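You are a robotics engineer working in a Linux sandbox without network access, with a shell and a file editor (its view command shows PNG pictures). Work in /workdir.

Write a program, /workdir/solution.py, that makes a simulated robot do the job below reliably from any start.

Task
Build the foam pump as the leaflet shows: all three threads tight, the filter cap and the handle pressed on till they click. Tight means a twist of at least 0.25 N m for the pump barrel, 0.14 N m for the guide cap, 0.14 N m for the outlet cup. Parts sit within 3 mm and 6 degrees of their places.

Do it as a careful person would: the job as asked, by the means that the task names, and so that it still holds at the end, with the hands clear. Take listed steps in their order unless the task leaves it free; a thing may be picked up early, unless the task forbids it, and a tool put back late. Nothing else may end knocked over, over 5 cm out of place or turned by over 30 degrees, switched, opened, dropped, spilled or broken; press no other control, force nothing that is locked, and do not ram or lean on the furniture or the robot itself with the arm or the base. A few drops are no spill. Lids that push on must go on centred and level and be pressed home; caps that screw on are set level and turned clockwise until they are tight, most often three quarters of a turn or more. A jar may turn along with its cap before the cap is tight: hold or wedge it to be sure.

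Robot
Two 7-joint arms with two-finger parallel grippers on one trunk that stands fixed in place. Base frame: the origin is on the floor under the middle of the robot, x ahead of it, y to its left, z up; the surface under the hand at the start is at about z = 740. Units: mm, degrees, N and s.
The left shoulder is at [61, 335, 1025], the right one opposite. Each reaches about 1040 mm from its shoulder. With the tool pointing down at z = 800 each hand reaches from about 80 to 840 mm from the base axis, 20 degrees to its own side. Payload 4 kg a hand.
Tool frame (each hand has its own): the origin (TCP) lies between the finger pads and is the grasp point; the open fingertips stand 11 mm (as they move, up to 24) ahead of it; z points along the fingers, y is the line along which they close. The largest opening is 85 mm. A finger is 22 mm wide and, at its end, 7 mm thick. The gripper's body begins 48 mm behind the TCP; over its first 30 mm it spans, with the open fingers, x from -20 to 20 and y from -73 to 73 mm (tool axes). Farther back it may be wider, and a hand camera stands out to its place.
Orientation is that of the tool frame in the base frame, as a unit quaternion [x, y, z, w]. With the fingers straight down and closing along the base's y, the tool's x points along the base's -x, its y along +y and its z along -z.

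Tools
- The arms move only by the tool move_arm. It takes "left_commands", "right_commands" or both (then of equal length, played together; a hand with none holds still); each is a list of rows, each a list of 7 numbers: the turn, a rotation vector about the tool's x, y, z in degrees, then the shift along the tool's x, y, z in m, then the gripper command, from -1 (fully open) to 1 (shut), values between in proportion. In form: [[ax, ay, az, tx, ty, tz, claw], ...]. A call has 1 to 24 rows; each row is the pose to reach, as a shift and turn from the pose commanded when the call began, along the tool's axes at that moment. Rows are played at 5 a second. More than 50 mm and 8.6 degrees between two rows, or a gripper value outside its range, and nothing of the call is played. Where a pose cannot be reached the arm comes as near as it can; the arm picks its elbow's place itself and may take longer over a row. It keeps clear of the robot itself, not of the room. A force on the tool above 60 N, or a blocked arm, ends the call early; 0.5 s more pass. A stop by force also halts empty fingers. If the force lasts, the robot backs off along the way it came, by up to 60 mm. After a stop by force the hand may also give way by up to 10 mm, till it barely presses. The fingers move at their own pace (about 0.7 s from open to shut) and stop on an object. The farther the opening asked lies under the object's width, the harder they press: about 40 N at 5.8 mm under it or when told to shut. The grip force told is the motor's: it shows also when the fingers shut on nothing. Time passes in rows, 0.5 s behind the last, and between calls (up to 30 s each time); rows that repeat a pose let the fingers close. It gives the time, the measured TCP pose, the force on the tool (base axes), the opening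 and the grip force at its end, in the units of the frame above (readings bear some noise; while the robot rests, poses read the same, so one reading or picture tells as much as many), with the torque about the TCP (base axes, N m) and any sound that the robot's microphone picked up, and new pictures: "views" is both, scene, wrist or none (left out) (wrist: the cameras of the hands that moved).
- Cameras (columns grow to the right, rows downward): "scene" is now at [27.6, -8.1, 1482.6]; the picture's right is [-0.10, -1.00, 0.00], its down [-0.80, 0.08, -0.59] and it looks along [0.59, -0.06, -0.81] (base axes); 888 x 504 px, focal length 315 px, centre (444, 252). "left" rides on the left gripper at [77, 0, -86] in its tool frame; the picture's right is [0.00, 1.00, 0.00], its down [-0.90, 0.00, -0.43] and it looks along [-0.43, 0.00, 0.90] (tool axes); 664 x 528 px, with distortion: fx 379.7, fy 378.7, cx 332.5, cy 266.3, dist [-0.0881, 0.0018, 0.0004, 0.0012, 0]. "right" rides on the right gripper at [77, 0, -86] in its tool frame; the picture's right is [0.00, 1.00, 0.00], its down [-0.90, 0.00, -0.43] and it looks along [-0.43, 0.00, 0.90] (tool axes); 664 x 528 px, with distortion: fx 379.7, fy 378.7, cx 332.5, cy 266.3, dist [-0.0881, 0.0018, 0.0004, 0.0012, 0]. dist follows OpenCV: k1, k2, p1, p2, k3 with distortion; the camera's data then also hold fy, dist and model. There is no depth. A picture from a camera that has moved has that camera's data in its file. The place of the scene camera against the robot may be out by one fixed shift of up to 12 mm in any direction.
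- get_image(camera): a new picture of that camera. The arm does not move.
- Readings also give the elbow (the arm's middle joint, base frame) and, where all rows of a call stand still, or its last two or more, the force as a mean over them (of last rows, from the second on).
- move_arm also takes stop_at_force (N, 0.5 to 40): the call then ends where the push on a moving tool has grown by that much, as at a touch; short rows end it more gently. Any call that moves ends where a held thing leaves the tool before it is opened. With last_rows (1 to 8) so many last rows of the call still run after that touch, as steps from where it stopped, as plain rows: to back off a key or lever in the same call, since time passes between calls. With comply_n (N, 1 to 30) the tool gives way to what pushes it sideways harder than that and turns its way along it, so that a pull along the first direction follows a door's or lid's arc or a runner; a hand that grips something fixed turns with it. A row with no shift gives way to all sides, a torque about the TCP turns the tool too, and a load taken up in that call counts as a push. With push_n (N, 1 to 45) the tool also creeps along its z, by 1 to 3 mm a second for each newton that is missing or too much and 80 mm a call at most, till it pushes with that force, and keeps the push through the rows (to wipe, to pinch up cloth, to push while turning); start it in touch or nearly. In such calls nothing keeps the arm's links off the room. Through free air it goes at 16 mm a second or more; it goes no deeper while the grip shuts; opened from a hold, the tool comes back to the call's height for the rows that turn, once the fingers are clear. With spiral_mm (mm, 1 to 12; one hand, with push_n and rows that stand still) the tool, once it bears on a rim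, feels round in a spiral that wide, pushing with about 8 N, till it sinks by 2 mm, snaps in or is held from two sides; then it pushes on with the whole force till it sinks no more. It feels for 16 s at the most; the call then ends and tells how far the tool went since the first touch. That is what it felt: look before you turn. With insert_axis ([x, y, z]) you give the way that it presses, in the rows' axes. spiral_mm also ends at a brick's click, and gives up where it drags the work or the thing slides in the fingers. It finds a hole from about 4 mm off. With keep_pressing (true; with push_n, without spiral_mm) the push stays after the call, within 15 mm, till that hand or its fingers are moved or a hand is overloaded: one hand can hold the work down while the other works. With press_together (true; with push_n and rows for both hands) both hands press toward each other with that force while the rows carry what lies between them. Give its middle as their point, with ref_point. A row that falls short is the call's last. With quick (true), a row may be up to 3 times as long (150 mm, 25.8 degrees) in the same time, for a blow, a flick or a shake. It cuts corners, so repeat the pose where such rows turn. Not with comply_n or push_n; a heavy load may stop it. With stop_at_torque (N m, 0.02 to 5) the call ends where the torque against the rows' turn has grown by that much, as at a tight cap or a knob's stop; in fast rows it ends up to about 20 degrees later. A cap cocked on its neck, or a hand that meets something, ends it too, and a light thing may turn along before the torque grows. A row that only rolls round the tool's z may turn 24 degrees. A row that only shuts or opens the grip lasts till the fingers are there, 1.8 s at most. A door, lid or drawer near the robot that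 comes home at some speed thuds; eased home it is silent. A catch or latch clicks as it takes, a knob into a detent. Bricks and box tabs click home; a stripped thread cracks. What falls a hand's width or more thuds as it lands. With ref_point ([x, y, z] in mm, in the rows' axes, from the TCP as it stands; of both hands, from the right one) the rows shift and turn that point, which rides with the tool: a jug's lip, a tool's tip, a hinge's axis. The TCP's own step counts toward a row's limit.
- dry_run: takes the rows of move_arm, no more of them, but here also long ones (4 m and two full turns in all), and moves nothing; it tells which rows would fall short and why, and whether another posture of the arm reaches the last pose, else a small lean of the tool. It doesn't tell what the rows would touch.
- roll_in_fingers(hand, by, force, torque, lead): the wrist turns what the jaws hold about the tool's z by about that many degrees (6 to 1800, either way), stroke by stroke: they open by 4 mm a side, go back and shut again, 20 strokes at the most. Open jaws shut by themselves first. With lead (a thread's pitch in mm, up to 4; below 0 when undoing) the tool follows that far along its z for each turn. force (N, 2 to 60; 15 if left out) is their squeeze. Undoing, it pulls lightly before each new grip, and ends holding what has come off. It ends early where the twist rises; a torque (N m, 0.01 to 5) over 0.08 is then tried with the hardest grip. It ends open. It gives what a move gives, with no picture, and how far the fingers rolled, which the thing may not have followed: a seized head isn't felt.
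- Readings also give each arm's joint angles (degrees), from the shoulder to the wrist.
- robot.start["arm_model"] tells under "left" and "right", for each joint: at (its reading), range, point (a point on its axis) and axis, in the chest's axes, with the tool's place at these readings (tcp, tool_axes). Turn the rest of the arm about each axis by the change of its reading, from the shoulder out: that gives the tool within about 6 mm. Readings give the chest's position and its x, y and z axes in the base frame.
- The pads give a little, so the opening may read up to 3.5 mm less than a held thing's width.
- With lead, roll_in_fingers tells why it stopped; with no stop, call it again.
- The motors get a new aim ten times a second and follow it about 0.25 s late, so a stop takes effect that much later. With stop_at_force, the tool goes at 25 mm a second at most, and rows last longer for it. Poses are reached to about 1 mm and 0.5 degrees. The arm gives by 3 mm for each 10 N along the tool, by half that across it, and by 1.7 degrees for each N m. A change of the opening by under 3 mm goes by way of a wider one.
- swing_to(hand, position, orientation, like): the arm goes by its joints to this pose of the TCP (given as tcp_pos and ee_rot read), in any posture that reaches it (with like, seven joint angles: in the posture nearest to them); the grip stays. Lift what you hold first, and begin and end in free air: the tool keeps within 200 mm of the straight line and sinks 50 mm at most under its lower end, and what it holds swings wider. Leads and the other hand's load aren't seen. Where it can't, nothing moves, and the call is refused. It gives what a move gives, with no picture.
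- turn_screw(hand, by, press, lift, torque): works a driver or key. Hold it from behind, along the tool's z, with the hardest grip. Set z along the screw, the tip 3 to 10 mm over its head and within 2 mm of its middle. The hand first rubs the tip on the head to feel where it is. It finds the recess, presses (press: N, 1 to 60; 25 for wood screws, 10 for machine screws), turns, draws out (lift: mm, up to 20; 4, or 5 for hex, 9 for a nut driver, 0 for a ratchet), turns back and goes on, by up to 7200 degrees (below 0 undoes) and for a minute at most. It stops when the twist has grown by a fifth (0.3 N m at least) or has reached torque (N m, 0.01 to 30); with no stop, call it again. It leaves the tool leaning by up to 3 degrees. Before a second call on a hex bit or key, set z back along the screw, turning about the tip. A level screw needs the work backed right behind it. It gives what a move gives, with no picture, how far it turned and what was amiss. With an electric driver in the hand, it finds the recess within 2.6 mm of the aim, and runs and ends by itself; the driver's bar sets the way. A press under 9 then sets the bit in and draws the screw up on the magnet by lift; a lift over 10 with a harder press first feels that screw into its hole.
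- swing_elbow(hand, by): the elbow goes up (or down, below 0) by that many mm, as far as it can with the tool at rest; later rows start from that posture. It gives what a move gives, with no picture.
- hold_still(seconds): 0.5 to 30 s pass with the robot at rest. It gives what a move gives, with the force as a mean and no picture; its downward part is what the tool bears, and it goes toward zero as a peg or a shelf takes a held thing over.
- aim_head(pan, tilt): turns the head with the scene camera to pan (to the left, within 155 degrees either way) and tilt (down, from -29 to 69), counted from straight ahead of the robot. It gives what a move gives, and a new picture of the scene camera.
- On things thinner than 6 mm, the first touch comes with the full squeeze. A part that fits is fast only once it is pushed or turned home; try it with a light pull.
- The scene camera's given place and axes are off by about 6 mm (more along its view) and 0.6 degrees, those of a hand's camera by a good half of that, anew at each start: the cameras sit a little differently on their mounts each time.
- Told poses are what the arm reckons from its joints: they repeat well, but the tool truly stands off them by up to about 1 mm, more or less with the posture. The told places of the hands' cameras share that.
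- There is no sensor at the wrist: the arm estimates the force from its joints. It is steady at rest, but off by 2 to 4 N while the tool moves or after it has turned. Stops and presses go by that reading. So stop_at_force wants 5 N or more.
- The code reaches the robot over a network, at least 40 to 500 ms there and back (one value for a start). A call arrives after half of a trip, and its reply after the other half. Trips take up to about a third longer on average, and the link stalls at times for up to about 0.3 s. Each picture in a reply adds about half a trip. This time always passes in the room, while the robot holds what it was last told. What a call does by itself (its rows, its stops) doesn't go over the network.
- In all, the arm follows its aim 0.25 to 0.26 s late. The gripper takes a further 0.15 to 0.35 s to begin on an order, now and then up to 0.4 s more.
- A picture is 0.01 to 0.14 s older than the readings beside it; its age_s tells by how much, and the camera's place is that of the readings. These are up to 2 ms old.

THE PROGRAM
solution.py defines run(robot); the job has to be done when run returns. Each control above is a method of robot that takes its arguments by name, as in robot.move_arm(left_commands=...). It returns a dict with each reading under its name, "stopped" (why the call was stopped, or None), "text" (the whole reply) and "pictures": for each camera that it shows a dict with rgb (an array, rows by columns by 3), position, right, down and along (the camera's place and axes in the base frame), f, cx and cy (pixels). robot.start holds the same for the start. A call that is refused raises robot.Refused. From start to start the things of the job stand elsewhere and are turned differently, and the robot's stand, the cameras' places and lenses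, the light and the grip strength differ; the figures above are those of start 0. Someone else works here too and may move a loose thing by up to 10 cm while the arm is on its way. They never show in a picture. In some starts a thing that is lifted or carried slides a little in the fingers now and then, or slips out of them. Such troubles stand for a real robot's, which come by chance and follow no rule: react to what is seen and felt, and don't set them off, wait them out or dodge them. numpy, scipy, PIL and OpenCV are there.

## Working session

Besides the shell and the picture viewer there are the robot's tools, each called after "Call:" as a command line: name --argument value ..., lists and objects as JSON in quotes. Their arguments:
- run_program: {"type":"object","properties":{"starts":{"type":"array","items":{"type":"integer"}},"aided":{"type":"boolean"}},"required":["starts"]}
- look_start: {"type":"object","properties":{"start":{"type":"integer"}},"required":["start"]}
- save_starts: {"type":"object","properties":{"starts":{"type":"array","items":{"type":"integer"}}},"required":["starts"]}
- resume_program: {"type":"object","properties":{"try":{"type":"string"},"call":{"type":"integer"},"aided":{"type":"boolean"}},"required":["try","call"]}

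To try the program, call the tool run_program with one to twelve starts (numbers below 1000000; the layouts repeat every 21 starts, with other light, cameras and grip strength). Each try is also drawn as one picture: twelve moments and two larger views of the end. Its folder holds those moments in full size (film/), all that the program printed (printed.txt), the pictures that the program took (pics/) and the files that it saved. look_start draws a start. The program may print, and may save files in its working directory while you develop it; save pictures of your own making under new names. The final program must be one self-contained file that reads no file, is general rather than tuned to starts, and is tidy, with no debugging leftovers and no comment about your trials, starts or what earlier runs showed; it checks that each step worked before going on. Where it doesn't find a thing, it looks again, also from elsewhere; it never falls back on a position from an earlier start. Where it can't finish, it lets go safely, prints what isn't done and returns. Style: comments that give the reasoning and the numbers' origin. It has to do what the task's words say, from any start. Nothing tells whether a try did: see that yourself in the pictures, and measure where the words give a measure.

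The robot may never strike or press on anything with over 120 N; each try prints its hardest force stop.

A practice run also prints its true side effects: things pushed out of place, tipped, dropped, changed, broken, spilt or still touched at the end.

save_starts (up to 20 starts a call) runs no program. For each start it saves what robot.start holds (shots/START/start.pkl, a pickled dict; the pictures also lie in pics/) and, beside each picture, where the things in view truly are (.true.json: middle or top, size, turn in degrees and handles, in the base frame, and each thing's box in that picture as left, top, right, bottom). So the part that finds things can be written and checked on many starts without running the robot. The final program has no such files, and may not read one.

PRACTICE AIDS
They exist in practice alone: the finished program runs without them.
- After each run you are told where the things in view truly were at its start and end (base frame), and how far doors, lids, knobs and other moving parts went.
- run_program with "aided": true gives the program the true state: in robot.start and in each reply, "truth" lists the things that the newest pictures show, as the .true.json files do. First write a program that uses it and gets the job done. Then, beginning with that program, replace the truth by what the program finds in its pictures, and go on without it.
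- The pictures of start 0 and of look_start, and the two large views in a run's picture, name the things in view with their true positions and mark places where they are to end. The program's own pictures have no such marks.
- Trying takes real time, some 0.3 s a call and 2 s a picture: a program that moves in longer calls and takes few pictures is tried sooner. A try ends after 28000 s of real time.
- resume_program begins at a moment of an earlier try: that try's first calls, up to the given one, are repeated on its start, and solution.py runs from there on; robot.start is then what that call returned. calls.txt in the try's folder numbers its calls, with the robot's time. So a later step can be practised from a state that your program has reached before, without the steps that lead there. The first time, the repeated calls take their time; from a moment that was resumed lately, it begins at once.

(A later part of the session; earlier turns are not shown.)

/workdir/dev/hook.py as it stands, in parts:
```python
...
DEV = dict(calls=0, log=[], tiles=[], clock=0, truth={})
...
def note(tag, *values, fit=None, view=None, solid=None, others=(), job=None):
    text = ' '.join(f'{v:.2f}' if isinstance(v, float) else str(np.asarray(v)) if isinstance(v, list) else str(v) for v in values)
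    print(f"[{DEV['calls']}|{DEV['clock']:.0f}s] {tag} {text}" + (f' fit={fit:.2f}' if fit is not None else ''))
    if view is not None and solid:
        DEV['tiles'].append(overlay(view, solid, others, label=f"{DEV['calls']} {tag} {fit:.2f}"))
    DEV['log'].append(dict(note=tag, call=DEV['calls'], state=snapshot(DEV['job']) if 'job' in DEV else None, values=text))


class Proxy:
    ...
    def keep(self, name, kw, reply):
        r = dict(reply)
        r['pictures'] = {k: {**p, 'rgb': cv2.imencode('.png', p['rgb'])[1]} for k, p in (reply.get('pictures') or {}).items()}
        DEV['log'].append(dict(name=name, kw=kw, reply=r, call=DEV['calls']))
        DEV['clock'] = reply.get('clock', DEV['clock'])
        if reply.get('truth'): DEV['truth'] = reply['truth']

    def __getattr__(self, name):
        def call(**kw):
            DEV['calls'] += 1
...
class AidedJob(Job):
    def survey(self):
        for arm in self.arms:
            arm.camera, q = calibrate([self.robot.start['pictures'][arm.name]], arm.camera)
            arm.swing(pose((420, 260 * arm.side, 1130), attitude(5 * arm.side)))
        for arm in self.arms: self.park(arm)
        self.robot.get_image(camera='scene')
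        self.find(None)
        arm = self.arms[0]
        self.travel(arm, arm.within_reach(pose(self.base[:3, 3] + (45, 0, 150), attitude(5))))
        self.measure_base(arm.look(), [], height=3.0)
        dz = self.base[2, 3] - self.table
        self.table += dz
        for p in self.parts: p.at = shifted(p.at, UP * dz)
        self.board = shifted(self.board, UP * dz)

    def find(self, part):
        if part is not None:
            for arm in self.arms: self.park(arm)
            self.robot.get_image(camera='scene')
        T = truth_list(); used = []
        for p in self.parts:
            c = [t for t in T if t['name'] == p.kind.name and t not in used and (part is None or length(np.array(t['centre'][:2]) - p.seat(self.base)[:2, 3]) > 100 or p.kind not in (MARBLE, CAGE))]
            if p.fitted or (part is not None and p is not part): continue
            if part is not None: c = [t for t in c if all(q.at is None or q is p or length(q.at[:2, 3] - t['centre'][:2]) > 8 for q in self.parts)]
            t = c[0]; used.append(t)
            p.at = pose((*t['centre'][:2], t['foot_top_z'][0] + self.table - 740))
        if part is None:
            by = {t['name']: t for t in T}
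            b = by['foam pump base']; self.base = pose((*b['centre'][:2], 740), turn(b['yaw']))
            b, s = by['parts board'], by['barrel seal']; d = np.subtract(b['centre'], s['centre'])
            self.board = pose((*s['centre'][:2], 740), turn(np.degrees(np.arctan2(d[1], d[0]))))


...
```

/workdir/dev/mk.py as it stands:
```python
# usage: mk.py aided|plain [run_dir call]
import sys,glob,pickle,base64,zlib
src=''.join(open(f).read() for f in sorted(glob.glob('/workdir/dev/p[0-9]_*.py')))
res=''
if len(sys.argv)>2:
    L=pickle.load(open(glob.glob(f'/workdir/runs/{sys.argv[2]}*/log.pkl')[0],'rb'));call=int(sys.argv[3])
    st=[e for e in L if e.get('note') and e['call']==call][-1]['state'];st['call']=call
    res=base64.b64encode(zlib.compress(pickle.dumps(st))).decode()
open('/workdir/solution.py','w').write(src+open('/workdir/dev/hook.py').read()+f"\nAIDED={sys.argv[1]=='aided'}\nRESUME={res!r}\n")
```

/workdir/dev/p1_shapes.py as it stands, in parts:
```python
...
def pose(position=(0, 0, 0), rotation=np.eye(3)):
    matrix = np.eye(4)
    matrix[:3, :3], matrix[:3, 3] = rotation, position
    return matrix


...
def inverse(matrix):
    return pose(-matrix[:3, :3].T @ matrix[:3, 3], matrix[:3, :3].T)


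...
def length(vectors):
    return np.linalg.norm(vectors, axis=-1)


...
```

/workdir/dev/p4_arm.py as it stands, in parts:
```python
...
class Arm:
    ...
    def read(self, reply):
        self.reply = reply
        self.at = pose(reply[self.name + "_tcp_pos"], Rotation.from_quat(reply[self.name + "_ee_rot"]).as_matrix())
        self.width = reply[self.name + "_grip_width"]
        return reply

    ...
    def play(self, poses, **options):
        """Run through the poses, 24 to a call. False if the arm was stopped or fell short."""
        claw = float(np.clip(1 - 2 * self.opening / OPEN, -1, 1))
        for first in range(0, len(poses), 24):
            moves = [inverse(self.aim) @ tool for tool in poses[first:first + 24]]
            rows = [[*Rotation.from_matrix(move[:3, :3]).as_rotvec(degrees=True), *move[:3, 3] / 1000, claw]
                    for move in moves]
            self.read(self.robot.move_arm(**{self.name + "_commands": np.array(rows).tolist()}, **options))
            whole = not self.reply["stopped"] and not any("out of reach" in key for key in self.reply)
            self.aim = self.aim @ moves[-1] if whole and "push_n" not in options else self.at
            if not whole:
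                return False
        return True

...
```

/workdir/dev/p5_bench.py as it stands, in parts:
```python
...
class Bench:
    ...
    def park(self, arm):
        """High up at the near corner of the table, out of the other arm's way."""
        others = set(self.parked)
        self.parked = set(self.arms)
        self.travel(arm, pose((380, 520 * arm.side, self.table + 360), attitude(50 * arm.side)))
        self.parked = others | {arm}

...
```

View /workdir/runs/009_start8/film.png

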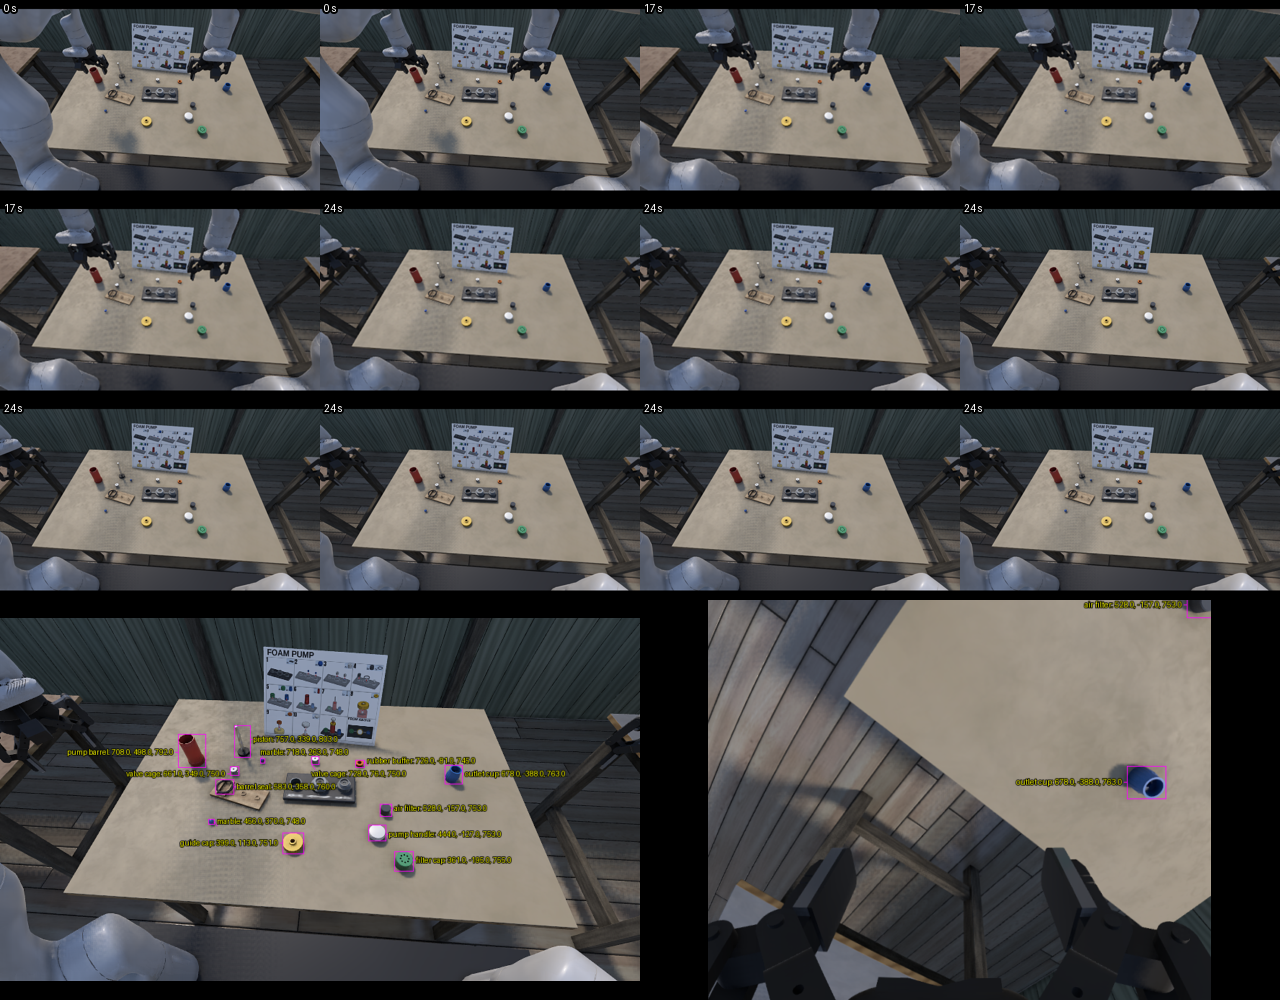

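```bash
cd /workdir/dev; python3 - <<'E'
s=open('hook.py').read()
s=s.replace("""        if reply.get('truth'): DEV['truth'] = reply['truth']
""","""        if reply.get('truth'):
            names = {t['name'] for t in reply['truth']}
            DEV['truth'] = list(reply['truth']) + [t for t in DEV['truth'] if t['name'] not in names]
""")
s=s.replace("""        for arm in self.arms: self.park(arm)
        self.robot.get_image(camera='scene')
        self.find(None)
        arm = self.arms[0]
""","""        self.find(None)
        arm = self.arms[0]
""")
s=s.replace("""        if part is not None:
            for arm in self.arms: self.park(arm)
            self.robot.get_image(camera='scene')
""","")
s=s.replace("""    print(f"[{DEV['calls']}|""","""    if tag in ('after', 'insert', 'roll', 'hold') and isinstance(DEV['truth'], list) and DEV['truth']:
        j = DEV['job']; p = next(p for p in j.parts if not p.fitted); arm = min(j.arms, key=lambda a: length(a.at[:2, 3] - j.base[:2, 3]))
        t = min((t for t in DEV['truth'] if t['name'] == p.kind.name), key=lambda t: length(t['centre'] - arm.at[:3, 3]))
        text += f" TRUE {t['centre']} {t['foot_top_z']} tilt {t['tilt']} yaw {t['yaw']}"
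    print(f"[{DEV['calls']}|""")
open('hook.py','w').write(s)
E
python3 mk.py aided
```

```text
(no output)
```

Call:
run_program --starts '[8]' --aided true

```text
start 8: the program ran to its end; ended at 89 s after 49 calls; force stops 0; side effects: fp cage is still touched; picture: runs/010_start8/film.png
truly, at the start (base frame, mm): marble middle [718.0, 263.0, 748.0], turned -144.0 degrees; valve cage middle [728.0, 76.0, 750.0], turned -19.0 degrees; marble middle [456.0, 370.0, 748.0], turned 9.0 degrees; valve cage middle [661.0, 349.0, 750.0], turned 91.0 degrees; barrel seal middle [583.0, 358.0, 760.0], turned -106.0 degrees; piston middle [757.0, 339.0, 803.0], turned -124.0 degrees; rubber buffer middle [726.0, -81.0, 745.0], turned 180.0 degrees; air filter middle [528.0, -157.0, 753.0], turned -164.0 degrees; pump barrel middle [708.0, 498.0, 792.0], turned 118.0 degrees; guide cap middle [399.0, 113.0, 751.0], turned -50.0 degrees; pump handle middle [444.0, -127.0, 753.0], turned -42.0 degrees; outlet cup middle [678.0, -388.0, 763.0], turned -146.0 degrees; filter cap middle [361.0, -195.0, 755.0], turned -44.0 degrees; parts board middle [569.0, 309.0, 749.0], turned -106.0 degrees; foam pump base middle [605.0, 50.0, 763.0], turned -90.0 degrees
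truly, at the end (base frame, mm): marble middle [605.0, 50.0, 784.0], turned -142.0 degrees; valve cage middle [728.0, 75.0, 750.0], turned -18.0 degrees; marble middle [605.0, -28.0, 785.0], turned -5.0 degrees; valve cage middle [661.0, 349.0, 750.0], turned 91.0 degrees; barrel seal middle [583.0, 358.0, 760.0], turned -106.0 degrees; piston middle [757.0, 339.0, 803.0], turned -124.0 degrees; rubber buffer middle [726.0, -81.0, 745.0], turned 180.0 degrees; air filter middle [528.0, -157.0, 753.0], turned -164.0 degrees; pump barrel middle [708.0, 498.0, 792.0], turned 118.0 degrees; guide cap middle [399.0, 113.0, 751.0], turned -50.0 degrees; pump handle middle [444.0, -127.0, 753.0], turned -42.0 degrees; outlet cup middle [678.0, -388.0, 763.0], turned -146.0 degrees; filter cap middle [361.0, -195.0, 755.0], turned -44.0 degrees; foam pump base middle [605.0, 50.0, 763.0], turned -90.0 degrees; leaflet middle [933.0, 64.0, 873.0], turned -95.0 degrees; parts board middle [569.0, 309.0, 749.0], turned -106.0 degrees
.  ] fit=0.72
[11|35s] grip marble 16.10 13.70 [-0.3  1.9  0.3]
[13|39s] hold [-0.49  0.02  0.1 ] [-2.81 -0.04  3.15] [-0. -0. 57.] 0.89 TRUE [631.0, 64.0, 806.0] [798.0, 814.0] tilt 2 yaw -144.0 fit=0.60
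[13|39s] base [0.18 0.11 0.  ] fit=0.69
[16|44s] insert marble 7.91 [-0.09 -0.11  7.6 ] None [-0.2  0.  -0.7] None TRUE [605.0, 50.0, 791.0] [783.0, 800.0] tilt 2 yaw -144.0
[20|48s] after marble [-0.93 -0.62  2.43] TRUE [605.0, 50.0, 784.0] [771.0, 796.0] tilt 28 yaw -142.0 fit=0.81
[20|48s] step marble
[22|53s] measure marble [-0.27 -0.66  0.  ] fit=0.73
[30|63s] grip marble 16.10 15.30 [-0.9  0.2  1. ]
[32|68s] hold [-0.37  0.13  0.07] [-2.58 -0.09  3.05] [-0. -0. 57.] 0.87 TRUE [631.0, -14.0, 807.0] [798.0, 815.0] tilt 2 yaw 10.0 fit=0.65
[32|68s] base [-0.32  0.01  0.  ] fit=0.69
[35|72s] insert marble 7.77 [0.51 0.1  8.23] None [ 0.3 -0.2  1.8] None TRUE [606.0, -28.0, 793.0] [784.0, 801.0] tilt 2 yaw 9.0
[39|77s] after marble [-0.73 -0.52  2.49] TRUE [605.0, -28.0, 785.0] [772.0, 798.0] tilt 68 yaw -5.0 fit=0.81
[39|77s] step valve cage
[41|81s] measure valve cage [ 0.35 -1.23  0.  ] fit=0.70
[48|89s] grip valve cage 23.70 16.50 [ 0.   1.4 -1.1]
Traceback (most recent call last):
  File "solution.py", line 1085, in run
    job.build()
    ~~~~~~~~~^^
  File "solution.py", line 965, in build
    (self.fit if plan.final else self.set_down)(part, plan)
    ~~~~~~~~~~~~~~~~~~~~~~~~~~~~~~~~~~~~~~~~~~~^^^^^^^^^^^^
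  File "solution.py", line 911, in fit
    self.travel(arm, arm.within_reach(shifted(tool, aside + UP * (rise + 14))))
    ~~~~~~~~~~~^^^^^^^^^^^^^^^^^^^^^^^^^^^^^^^^^^^^^^^^^^^^^^^^^^^^^^^^^^^^^^^^
  File "solution.py", line 682, in travel
    arm.glide(up + across + down)
    ~~~~~~~~~^^^^^^^^^^^^^^^^^^^^
  File "solution.py", line 596, in glide
    if not self.play(poses + poses[-1:], **options):
           ~~~~~~~~~^^^^^^^^^^^^^^^^^^^^^^^^^^^^^^^
  File "solution.py", line 583, in play
    self.read(self.robot.move_arm(**{self.name + "_commands": np.array(rows).tolist()}, **options))
              ~~~~~~~~~~~~~~~~~~~^^^^^^^^^^^^^^^^^^^^^^^^^^^^^^^^^^^^^^^^^^^^^^^^^^^^^^^^^^^^^^^^^
  File "solution.py", line 1026, in call
    reply = getattr(self._r, name)(**kw)
Refused: -2.046892291433787 is not a number from -1.5 to 1.5
.
.
.
done 2 88.9 2.604441278
```

```bash
cd /workdir/dev; python3 - <<'E'
s=open('p4_arm.py').read()
s=s.replace('''            self.aim = self.aim @ moves[-1] if whole''','''            self.aim = poses[first:first + 24][-1] if whole''')
open('p4_arm.py','w').write(s)
s=open('p1_shapes.py').read()
s=s.replace('''    return pose(-matrix[:3, :3].T @ matrix[:3, 3], matrix[:3, :3].T)''','''    return np.linalg.inv(matrix)''')
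open('p1_shapes.py','w').write(s)
E
cat > lg.py <<'E'
# usage: lg.py run from to : compact listing of calls
import sys,glob,pickle,numpy as np
np.set_printoptions(suppress=True,precision=1,linewidth=220)
L=pickle.load(open(glob.glob(f'/workdir/runs/{sys.argv[1]}*/log.pkl')[0],'rb'));a,b=int(sys.argv[2]),int(sys.argv[3]);prev=0
for e in L:
    if 'reply' in e:
        r=e['reply'];dt=r.get('clock',prev)-prev;prev=r.get('clock',prev)
    if not a<=e['call']<=b: continue
    if 'note' in e: print('   #',e['note'],e['values'][:230]);continue
    kw=e['kw'];h=kw.get('hand') or ('left' if 'left_commands' in kw else 'right');rows=kw.get(h+'_commands')
    if h+'_tcp_pos' not in r: print(e['call'],e['name']);continue
    print(e['call'],e['name'][:4],h[0],f'{dt:.1f}s',f'{len(rows)}r {np.array(rows[-1][3:6])*1000}' if rows else '',{k:v for k,v in kw.items() if not k.endswith('commands') and k not in('hand','like','orientation')} or '',r[h+'_tcp_pos'],'w',r[h+'_grip_width'],'g',r[h+'_gripper_force'],'F',r[h+'_wrist_force'],r['stopped'] or '',r.get('heard') or '')
E
python3 lg.py 010 4 22; python3 mk.py aided
```

```text
4 move l 3.0s 12r [-211.1 -229.1  240.2]  [650.2, 50.1, 890.4] w 85.3 g 0.0 F [-0.5, 0.8, -1.1]  
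5 move l 1.0s 2r [0. 0. 0.] {'views': 'wrist'} [650.2, 50.1, 890.2] w 85.3 g 0.2 F [-0.7, 0.3, -0.1]  
   # base [ 0.09 -0.47  0.32]
   # step marble
6 move l 3.3s 12r [-112.7  219.    78.9]  [743.6, 278.6, 811.3] w 85.3 g 0.1 F [-0.2, -0.2, 0.3]  
7 move l 1.0s 2r [0. 0. 0.] {'views': 'wrist'} [743.8, 278.2, 811.8] w 85.3 g 0.0 F [-1.0, -0.2, -0.1]  
   # measure marble [-0.07 -1.1   0.  ]
8 move l 1.6s 2r [30.6 -1.3 26.9]  [717.8, 261.9, 785.2] w 33.5 g 0.0 F [-1.2, -0.9, -0.4]  
9 move l 1.3s 1r [-0.1 -0.1 18.2] {'stop_at_force': 10} [718.3, 261.9, 766.8] w 33.5 g 0.1 F [1.1, 0.5, 0.5]  
10 move l 1.0s 2r [ 0.  0. -0.]  [718.3, 261.9, 766.7] w 33.5 g 0.1 F [1.1, 0.8, 0.6]  
11 move l 1.2s 1r [0. 0. 0.]  [718.3, 261.9, 766.8] w 16.1 g 13.7 F [-0.3, 1.9, 0.3]  
   # grip marble 16.10 13.70 [-0.3  1.9  0.3]
12 move l 3.4s 14r [ 175.7 -127.6  -57.6]  [630.7, 63.3, 824.1] w 16.1 g 13.5 F [-0.7, -0.1, -0.7]  
13 move l 1.0s 2r [0. 0. 0.] {'views': 'wrist'} [631.0, 63.3, 824.5] w 16.1 g 13.9 F [-0.8, 0.4, -0.6]  
   # hold [-0.49  0.02  0.1 ] [-2.81 -0.04  3.15] [-0. -0. 57.] 0.89 TRUE [631.0, 64.0, 806.0] [798.0, 814.0] tilt 2 yaw -144.0
   # base [0.18 0.11 0.  ]
14 move l 1.3s 2r [29.1  1.2  3.5]  [604.9, 50.3, 821.5] w 16.1 g 14.1 F [0.5, 0.4, 1.1]  
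15 move l 1.0s 2r [ 0.1 -0.3  6.3]  [605.1, 49.5, 814.7] w 16.1 g 13.5 F [1.1, -0.1, 0.1]  
16 move l 2.0s 7r [-0.   0.1  4.8] {'stop_at_force': 7} [605.0, 49.5, 809.7] w 16.1 g 13.7 F [-0.2, 0.0, -0.7]  
   # insert marble 7.91 [-0.09 -0.11  7.6 ] None [-0.2  0.  -0.7] None TRUE [605.0, 50.0, 791.0] [783.0, 800.0] tilt 2 yaw -144.0
17 move l 1.6s 1r [0. 0. 0.]  [605.0, 49.4, 809.9] w 26.5 g 0.0 F [0.0, 0.5, -1.0]  
18 move l 1.0s 2r [  0.1  -0.1 -18. ]  [604.7, 50.0, 828.4] w 26.5 g 0.1 F [-0.6, 1.0, -0.7]  
19 move l 1.5s 2r [-25.   -0.3  -9.9]  [626.6, 61.9, 837.9] w 85.3 g 0.0 F [-1.2, 1.9, 0.2]  
20 move l 0.9s 2r [0. 0. 0.] {'views': 'wrist'} [626.6, 61.9, 838.0] w 85.3 g 0.0 F [-0.4, 1.5, 0.1]  
   # after marble [-0.93 -0.62  2.43] TRUE [605.0, 50.0, 784.0] [771.0, 796.0] tilt 28 yaw -142.0
   # step marble
21 move l 4.0s 16r [-36.5 352.2  24.5]  [482.1, 384.2, 811.8] w 85.3 g 0.1 F [0.1, 0.4, -0.7]  
22 move l 0.9s 2r [0. 0. 0.] {'views': 'wrist'} [482.2, 384.2, 812.1] w 85.3 g 0.1 F [0.4, 1.0, -1.1]  
   # measure marble [-0.27 -0.66  0.  ]
```

Call:
run_program --starts '[8]' --aided true

```text
start 8: the program ran to its end; ended at 551 s after 214 calls; force stops 0; side effects: none; picture: runs/011_start8/film.png
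truly, at the start (base frame, mm): marble middle [718.0, 263.0, 748.0], turned -144.0 degrees; valve cage middle [728.0, 76.0, 750.0], turned -19.0 degrees; marble middle [456.0, 370.0, 748.0], turned 9.0 degrees; valve cage middle [661.0, 349.0, 750.0], turned 91.0 degrees; barrel seal middle [583.0, 358.0, 760.0], turned -106.0 degrees; piston middle [757.0, 339.0, 803.0], turned -124.0 degrees; rubber buffer middle [726.0, -81.0, 745.0], turned 180.0 degrees; air filter middle [528.0, -157.0, 753.0], turned -164.0 degrees; pump barrel middle [708.0, 498.0, 792.0], turned 118.0 degrees; guide cap middle [399.0, 113.0, 751.0], turned -50.0 degrees; pump handle middle [444.0, -127.0, 753.0], turned -42.0 degrees; outlet cup middle [678.0, -388.0, 763.0], turned -146.0 degrees; filter cap middle [361.0, -195.0, 755.0], turned -44.0 degrees; parts board middle [569.0, 309.0, 749.0], turned -106.0 degrees; foam pump base middle [605.0, 50.0, 763.0], turned -90.0 degrees
truly, at the end (base frame, mm): marble middle [605.0, -28.0, 785.0], turned 13.0 degrees; valve cage middle [606.0, -28.0, 789.0], turned 92.0 degrees; barrel seal middle [605.0, 50.0, 770.0], turned -106.0 degrees; piston middle [605.0, 50.0, 859.0], turned -124.0 degrees; rubber buffer middle [726.0, -81.0, 745.0], turned 180.0 degrees; air filter middle [605.0, 128.0, 770.0], turned -163.0 degrees; pump barrel middle [605.0, 50.0, 826.0], turned 64.0 degrees; guide cap middle [605.0, 50.0, 879.0], turned -109.0 degrees; pump handle middle [444.0, -127.0, 753.0], turned -42.0 degrees; outlet cup middle [605.0, -28.0, 797.0], turned -97.0 degrees; filter cap middle [605.0, 128.0, 773.0], turned -49.0 degrees; foam pump base middle [605.0, 50.0, 763.0], turned -90.0 degrees
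] grip pump barrel 50.40 16.00 [ 0.5 -0.8 -0.3]
[167|352s] hold [-0.56 -0.06  0.31] [-0.62 -0.09  0.39] [ 0.35  0.39 57.  ] 0.71 TRUE [646.0, 74.0, 864.0] [812.0, 917.0] tilt 0 yaw 125.0 fit=0.72
[167|352s] base [ 0.9  -0.66  0.  ] fit=0.61
[170|358s] insert pump barrel 0 [0.13 0.07 6.6 ] stopped in row 14 (left hand): the force on the tool changed by as much as was asked; the commanded pose now lies on the row's line, as far along as the tool got [ 0.1 -1.1 -1. ] None TRUE [605.0, 50.0, 830.0] [778.0, 883.0] tilt 0 yaw 125.0
[171|418s] roll [0.13 0.07 1.1 ] {'stopped': None, 'clock': 417.8, 'head pan, tilt': [3.6, 54.1], 'fingers rolled': 780.0, 'strokes': 5, 'pictures': {}} TRUE [605.0, 50.0, 826.0] [774.0, 879.0] tilt 0 yaw 67.0
[175|423s] after pump barrel [-0.43 -0.26  0.78] TRUE [605.0, 50.0, 826.0] [774.0, 879.0] tilt 0 yaw 67.0 fit=0.71
[175|423s] step piston
[177|426s] measure piston [ 0.02 -0.68  0.  ] fit=0.63
[183|434s] grip piston 12.00 14.70 [ 0.4 -0.4  0.2]
[185|439s] hold [-0.44 -0.22  0.64] [-3.16 -0.17  3.45] [ 0.68 -0.16 57.  ] 0.79 TRUE [642.0, 70.0, 952.0] [890.0, 1015.0] tilt 0 yaw -124.0 fit=0.63
[185|439s] base [-0.05  0.33  0.  ] fit=0.65
[189|450s] insert piston 0 [ 0.74  0.31 -0.24] None [-1.1 -1.1  3.2] None TRUE [606.0, 50.0, 859.0] [797.0, 922.0] tilt 0 yaw -124.0
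[193|454s] after piston [ 0.01 -0.25 -1.12] TRUE [605.0, 50.0, 859.0] [797.0, 922.0] tilt 0 yaw -124.0 fit=0.88
[193|454s] step guide cap
[195|458s] measure guide cap [ 0.17 -0.25  0.  ] fit=0.48
[201|466s] grip guide cap 58.00 16.60 [-0.1 -0.5  1.3]
[203|470s] hold [-0.31 -0.13  0.98] [-0.39 -0.06  1.06] [-0.   -0.41 57.  ] 0.55 TRUE [649.0, 74.0, 946.0] [935.0, 957.0] tilt 0 yaw -50.0 fit=0.53
[203|470s] base [-0.22 -0.06  0.  ] fit=0.69
[207|479s] insert guide cap 0 [ 0.14 -0.12  8.72] stopped in row 24 (left hand): the force on the tool changed by as much as was asked; the commanded pose now lies on the row's line, as far along as the tool got [2.7 1.5 1.1] None TRUE [605.0, 50.0, 884.0] [873.0, 895.0] tilt 0 yaw -49.0
[208|540s] roll [ 0.14 -0.12  4.22] {'stopped': None, 'clock': 539.5, 'head pan, tilt': [3.6, 54.1], 'fingers rolled': 780.0, 'strokes': 5, 'pictures': {}} TRUE [605.0, 50.0, 879.0] [868.0, 890.0] tilt 0 yaw -109.0
[212|544s] after guide cap [-0.5  -0.18  5.19] TRUE [605.0, 50.0, 879.0] [868.0, 890.0] tilt 0 yaw -109.0 fit=0.65
[212|544s] step rubber buffer
rubber buffer the right arm did not get there: out of reach
.
.
.
done 11 550.7 9.338815987
```

```bash
cd /workdir/dev; cut -c1-250 ../runs/011_start8/printed.txt | sed 's/stopped in row \([0-9]*\).*tool got/STOP\1/' | sed -n 18,75p; python3 - <<'E'
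import pickle
L=pickle.load(open('../runs/011_start8/log.pkl','rb'))
for e in L:
    if e.get('name')=='roll_in_fingers': print(e['call'],[l for l in e['reply']['text'].split('\n') if not l.startswith(('left_j','right_','chest','left_el','truth'))],[k for k in e['reply']])
print(L[-1]['reply']['text'][:200], [ (k,v) for k,v in L[-1]['reply'].items() if 'reach' in k])
E
python3 lg.py 011 211 214
```

```text
[47|88s] grip valve cage 23.70 16.70 [1.3 0.1 0.6]
[49|92s] hold [-0.2  -0.09  0.52] [-1.08 -0.08  1.93] [ 1.96  0.12 56.97] 0.77 TRUE [633.0, 66.0, 815.0] [805.0, 825.0] tilt 0 yaw -18.0 fit=0.52
[49|92s] base [0.28 0.13 0.  ] fit=0.71
[52|96s] insert valve cage 1.72 [-0.26  0.22  1.74] None [1.3 0.3 1.1] None TRUE [605.0, 51.0, 789.0] [779.0, 799.0] tilt 1 yaw -18.0
[56|101s] after valve cage [-0.4  -0.01  0.68] TRUE [605.0, 51.0, 788.0] [778.0, 797.0] tilt 0 yaw -16.0 fit=0.70
[56|101s] step valve cage
[58|106s] measure valve cage [ 0.08 -0.17  0.  ] fit=0.92
[63|112s] grip valve cage 23.90 16.20 [1.4 1.  1.6]
[65|117s] hold [-0.13  0.06  0.66] [-1.28 -0.14  2.27] [ 2.28  0.38 56.95] 0.78 TRUE [633.0, -12.0, 816.0] [807.0, 826.0] tilt 0 yaw 91.0 fit=0.70
[65|117s] base [-0.11 -0.24  0.  ] fit=0.73
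[68|122s] insert valve cage 0 [ 0.25 -0.1  -0.26] None [-1.6 -0.2 -0.1] None TRUE [606.0, -28.0, 789.0] [779.0, 798.0] tilt 0 yaw 92.0
[72|126s] after valve cage [-0.02 -0.58  1.14] TRUE [606.0, -28.0, 789.0] [779.0, 798.0] tilt 0 yaw 92.0 fit=0.79
[72|126s] step air filter
[74|130s] measure air filter [ 0.07 -0.64  0.  ] fit=0.50
[79|137s] grip air filter 29.60 19.70 [-0.8  0.1  1.2]
[81|142s] hold [-0.66 -0.13  1.63] [-1.73 -0.11  2.85] [ 1.12 -0.02 56.99] 0.82 TRUE [636.0, 145.0, 800.0] [787.0, 813.0] tilt 0 yaw -164.0 fit=0.71
[81|142s] base [ 0.43 -0.09  0.  ] fit=0.69
[86|149s] insert air filter 2.17 [-0.07  0.95  1.77] None [ 0.7 -0.5 -0.6] None TRUE [605.0, 128.0, 772.0] [759.0, 785.0] tilt 0 yaw -164.0
[90|154s] after air filter [ 0.07  0.53 -0.24] TRUE [605.0, 128.0, 770.0] [757.0, 783.0] tilt 0 yaw -163.0 fit=0.61
[90|154s] step barrel seal
[92|158s] measure barrel seal [ 0.53 -0.26  0.  ] fit=0.60
[98|166s] grip barrel seal 56.70 19.60 [1.2 2.  4.7]
[100|170s] hold [-0.9  -0.05  1.08] [-0.85 -0.09  0.88] [ 1.21  0.72 56.98] 0.61 TRUE [647.0, 74.0, 813.0] [810.0, 816.0] tilt 1 yaw -107.0 fit=0.55
[100|170s] base [-0.35  0.07  0.  ] fit=0.65
[103|177s] insert barrel seal 0.56 [0.47 0.33 0.23] None [-0.9 -0.8 -0.1] None TRUE [605.0, 50.0, 770.0] [767.0, 773.0] tilt 1 yaw -106.0
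[107|181s] after barrel seal [-0.7  -0.83  1.67] TRUE [605.0, 50.0, 770.0] [767.0, 772.0] tilt 0 yaw -106.0 fit=0.75
[107|181s] step filter cap
[109|186s] measure filter cap [-0.37  0.02  0.  ] fit=0.95
[115|194s] grip filter cap 44.70 16.00 [-0.2  0.6 -0.3]
[117|199s] hold [-0.21 -0.16  0.17] [-0.27 -0.15  0.24] [-0.46  0.33 57.  ] 0.92 TRUE [644.0, 148.0, 809.0] [794.0, 825.0] tilt 0 yaw -45.0 fit=0.94
[117|199s] base [ 0.27 -0.02  0.  ] fit=0.61
[122|207s] insert filter cap 0 [0.49 0.13 1.72] None [-2.5  0.5  6.1] None TRUE [606.0, 128.0, 773.0] [758.0, 788.0] tilt 0 yaw -45.0
[123|209s] press 20 [ 1.49  0.33 -1.78] None [-4.   5.  19.7] None
[124|211s] press 30 [ 1.49  0.43 -1.88] None [-7.5  7.3 28.6] None
[125|213s] press 43 [ 1.79  0.73 -2.18] stopped in row 6 (left hand): the held thing left the tool; the commanded pose is now the measured one [-6.9  6.2 11.5] None
[129|217s] after filter cap [ 0.01 -0.21  1.73] TRUE [605.0, 128.0, 773.0] [758.0, 788.0] tilt 0 yaw -49.0 fit=0.84
[129|217s] step outlet cup
[132|226s] measure outlet cup [ 0.24 -0.24  0.  ] fit=0.61
[136|232s] grip outlet cup 42.10 17.60 [ 0.  -0.7  0.4]
[138|236s] hold [ 0.44 -0.09  0.11] [ 0.48 -0.11  0.03] [-0.46 -0.06 57.  ] 0.61 TRUE [640.0, -49.0, 835.0] [812.0, 859.0] tilt 0 yaw -146.0 fit=0.58
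[138|236s] base [-0.72  0.29  0.  ] fit=0.62
[141|242s] insert outlet cup 0 [-0.14 -0.02  7.1 ] STOP13 [-0.4  1.2  1. ] None TRUE [605.0, -
[142|310s] roll [-0.64  0.38  2.2 ] {'stopped': None, 'clock': 310.0, 'head pan, tilt': [3.6, 54.1], 'fingers rolled': 1030.0, 'strokes': 6, 'pictures': {}} TRUE [605.0, -28.0, 797.0] [773.0, 820.0] tilt 0 yaw -97.0
[146|314s] after outlet cup [-0.33 -0.38  2.17] TRUE [605.0, -28.0, 797.0] [773.0, 820.0] tilt 0 yaw -97.0 fit=0.62
[146|314s] step pump barrel
[149|323s] measure pump barrel [8.68 0.59 0.  ] fit=0.15
pump barrel it is not where it was
[149|323s] step pump barrel
[151|326s] measure pump barrel [ 0.59 -0.2   0.  ] fit=0.63
[155|332s] grip pump barrel 50.40 17.50 [ 1.7 -1.8 -1.1]
[159|340s] step pump barrel
[161|342s] measure pump barrel [ 0.62 -0.62  0.  ] fit=0.61
[165|348s] grip pump barrel 50.40 16.00 [ 0.5 -0.8 -0.3]
[167|352s] hold [-0.56 -0.06  0.31] [-0.62 -0.09  0.39] [ 0.35  0.39 57.  ] 0.71 TRUE [646.0, 74.0, 864.0] [812.0, 917.0] tilt 0 yaw 125.0 fit=0.72
[167|352s] base [ 0.9  -0.66  0.  ] fit=0.61
[170|358s] insert pump barrel 0 [0.13 0.07 6.6 ] STOP14 [ 0.1 -1.1 -1. ] None TRUE [605.0, 50.0
[171|418s] roll [0.13 0.07 1.1 ] {'stopped': None, 'clock': 417.8, 'head pan, tilt': [3.6, 54.1], 'fingers rolled': 780.0, 'strokes': 5, 'pictures': {}} TRUE [605.0, 50.0, 826.0] [774.0, 879.0] tilt 0 yaw 67.0
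[175|423s] after pump barrel [-0.43 -0.26  0.78] TRUE [605.0, 50.0, 826.0] [774.0, 879.0] tilt 0 yaw 67.0 fit=0.71
142 ['clock: 310.0', 'left_tcp_pos: [378.5, 518.8, 1100.0]', 'left_ee_rot: [-0.423, 0.906, 0.001, 0.002]', 'left_wrist_force: [0.0, 0.2, 1.6]', 'left_mean force: [0.23, 0.34, 1.51]', 'left_moment: [-0.02, -0.1, -0.08]', 'left_grip_width: 85.3', 'left_gripper_force: 0.0', 'head pan, tilt: [3.6, 54.1]', 'fingers rolled: 1030.0', 'strokes: 6'] ['stopped', 'text', 'clock', 'left_tcp_pos', 'left_ee_rot', 'left_wrist_force', 'left_mean force', 'left_moment', 'left_grip_width', 'left_gripper_force', 'left_joint angles', 'left_elbow', 'right_tcp_pos', 'right_ee_rot', 'right_wrist_force', 'right_mean force', 'right_moment', 'right_grip_width', 'right_gripper_force', 'right_joint angles', 'right_elbow', 'chest position', 'chest axes', 'head pan, tilt', 'fingers rolled', 'strokes', 'truth', 'pictures']
171 ['clock: 417.8', 'left_tcp_pos: [604.7, 49.3, 863.8]', 'left_ee_rot: [0.256, 0.967, -0.003, 0.002]', 'left_wrist_force: [-0.1, 0.9, -1.4]', 'left_mean force: [-0.23, 0.43, -1.17]', 'left_moment: [-0.27, -0.09, 0.21]', 'left_grip_width: 63.7', 'left_gripper_force: 0.0', 'head pan, tilt: [3.6, 54.1]', 'fingers rolled: 780.0', 'strokes: 5'] ['stopped', 'text', 'clock', 'left_tcp_pos', 'left_ee_rot', 'left_wrist_force', 'left_mean force', 'left_moment', 'left_grip_width', 'left_gripper_force', 'left_joint angles', 'left_elbow', 'right_tcp_pos', 'right_ee_rot', 'right_wrist_force', 'right_mean force', 'right_moment', 'right_grip_width', 'right_gripper_force', 'right_joint angles', 'right_elbow', 'chest position', 'chest axes', 'head pan, tilt', 'fingers rolled', 'strokes', 'truth', 'pictures']
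208 ['clock: 539.5', 'left_tcp_pos: [604.9, 49.1, 889.9]', 'left_ee_rot: [0.258, 0.966, 0.004, 0.004]', 'left_wrist_force: [2.3, 1.6, -0.7]', 'left_mean force: [2.19, 1.45, -0.5]', 'left_moment: [-0.39, 0.23, 0.03]', 'left_grip_width: 72.3', 'left_gripper_force: 0.2', 'head pan, tilt: [3.6, 54.1]', 'fingers rolled: 780.0', 'strokes: 5'] ['stopped', 'text', 'clock', 'left_tcp_pos', 'left_ee_rot', 'left_wrist_force', 'left_mean force', 'left_moment', 'left_grip_width', 'left_gripper_force', 'left_joint angles', 'left_elbow', 'right_tcp_pos', 'right_ee_rot', 'right_wrist_force', 'right_mean force', 'right_moment', 'right_grip_width', 'right_gripper_force', 'right_joint angles', 'right_elbow', 'chest position', 'chest axes', 'head pan, tilt', 'fingers rolled', 'strokes', 'truth', 'pictures']
clock: 550.7
left_tcp_pos: [378.9, 519.4, 1100.2]
left_ee_rot: [-0.423, 0.906, 0.0, -0.003]
left_wrist_force: [2.5, 0.6, 0.9]
left_moment: [0.15, 0.35, 0.05]
left_grip_width: 85.3
left_gripper_force:  [('right hand out of reach, approached as far as the arm can', 'row 9 (row 9: joint 6, 7 at its end (1 is at the shoulder); short by 20.0 mm and 0.0 degrees)')]
211 move l 1.4s 2r [-25.    0.1 -10.3]  [626.2, 37.1, 964.1] w 85.3 g 0.1 F [1.4, 2.2, -1.1]  
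212 move l 1.0s 2r [0. 0. 0.] {'views': 'wrist'} [626.2, 37.1, 964.1] w 85.3 g 0.1 F [1.4, 1.9, -1.4]  
   # after guide cap [-0.5  -0.18  5.19] TRUE [605.0, 50.0, 879.0] [868.0, 890.0] tilt 0 yaw -109.0
   # step rubber buffer
213 move l 3.6s 14r [ 453.6  297.2 -136. ]  [378.6, 519.8, 1100.5] w 85.3 g 0.0 F [1.4, -0.1, 0.2]  
214 move r 2.7s 18r [ 91.5 542.7 289.6]  [586.9, -268.2, 974.7] w 84.8 g 0.0 F [-0.7, 1.2, 0.0]  
```

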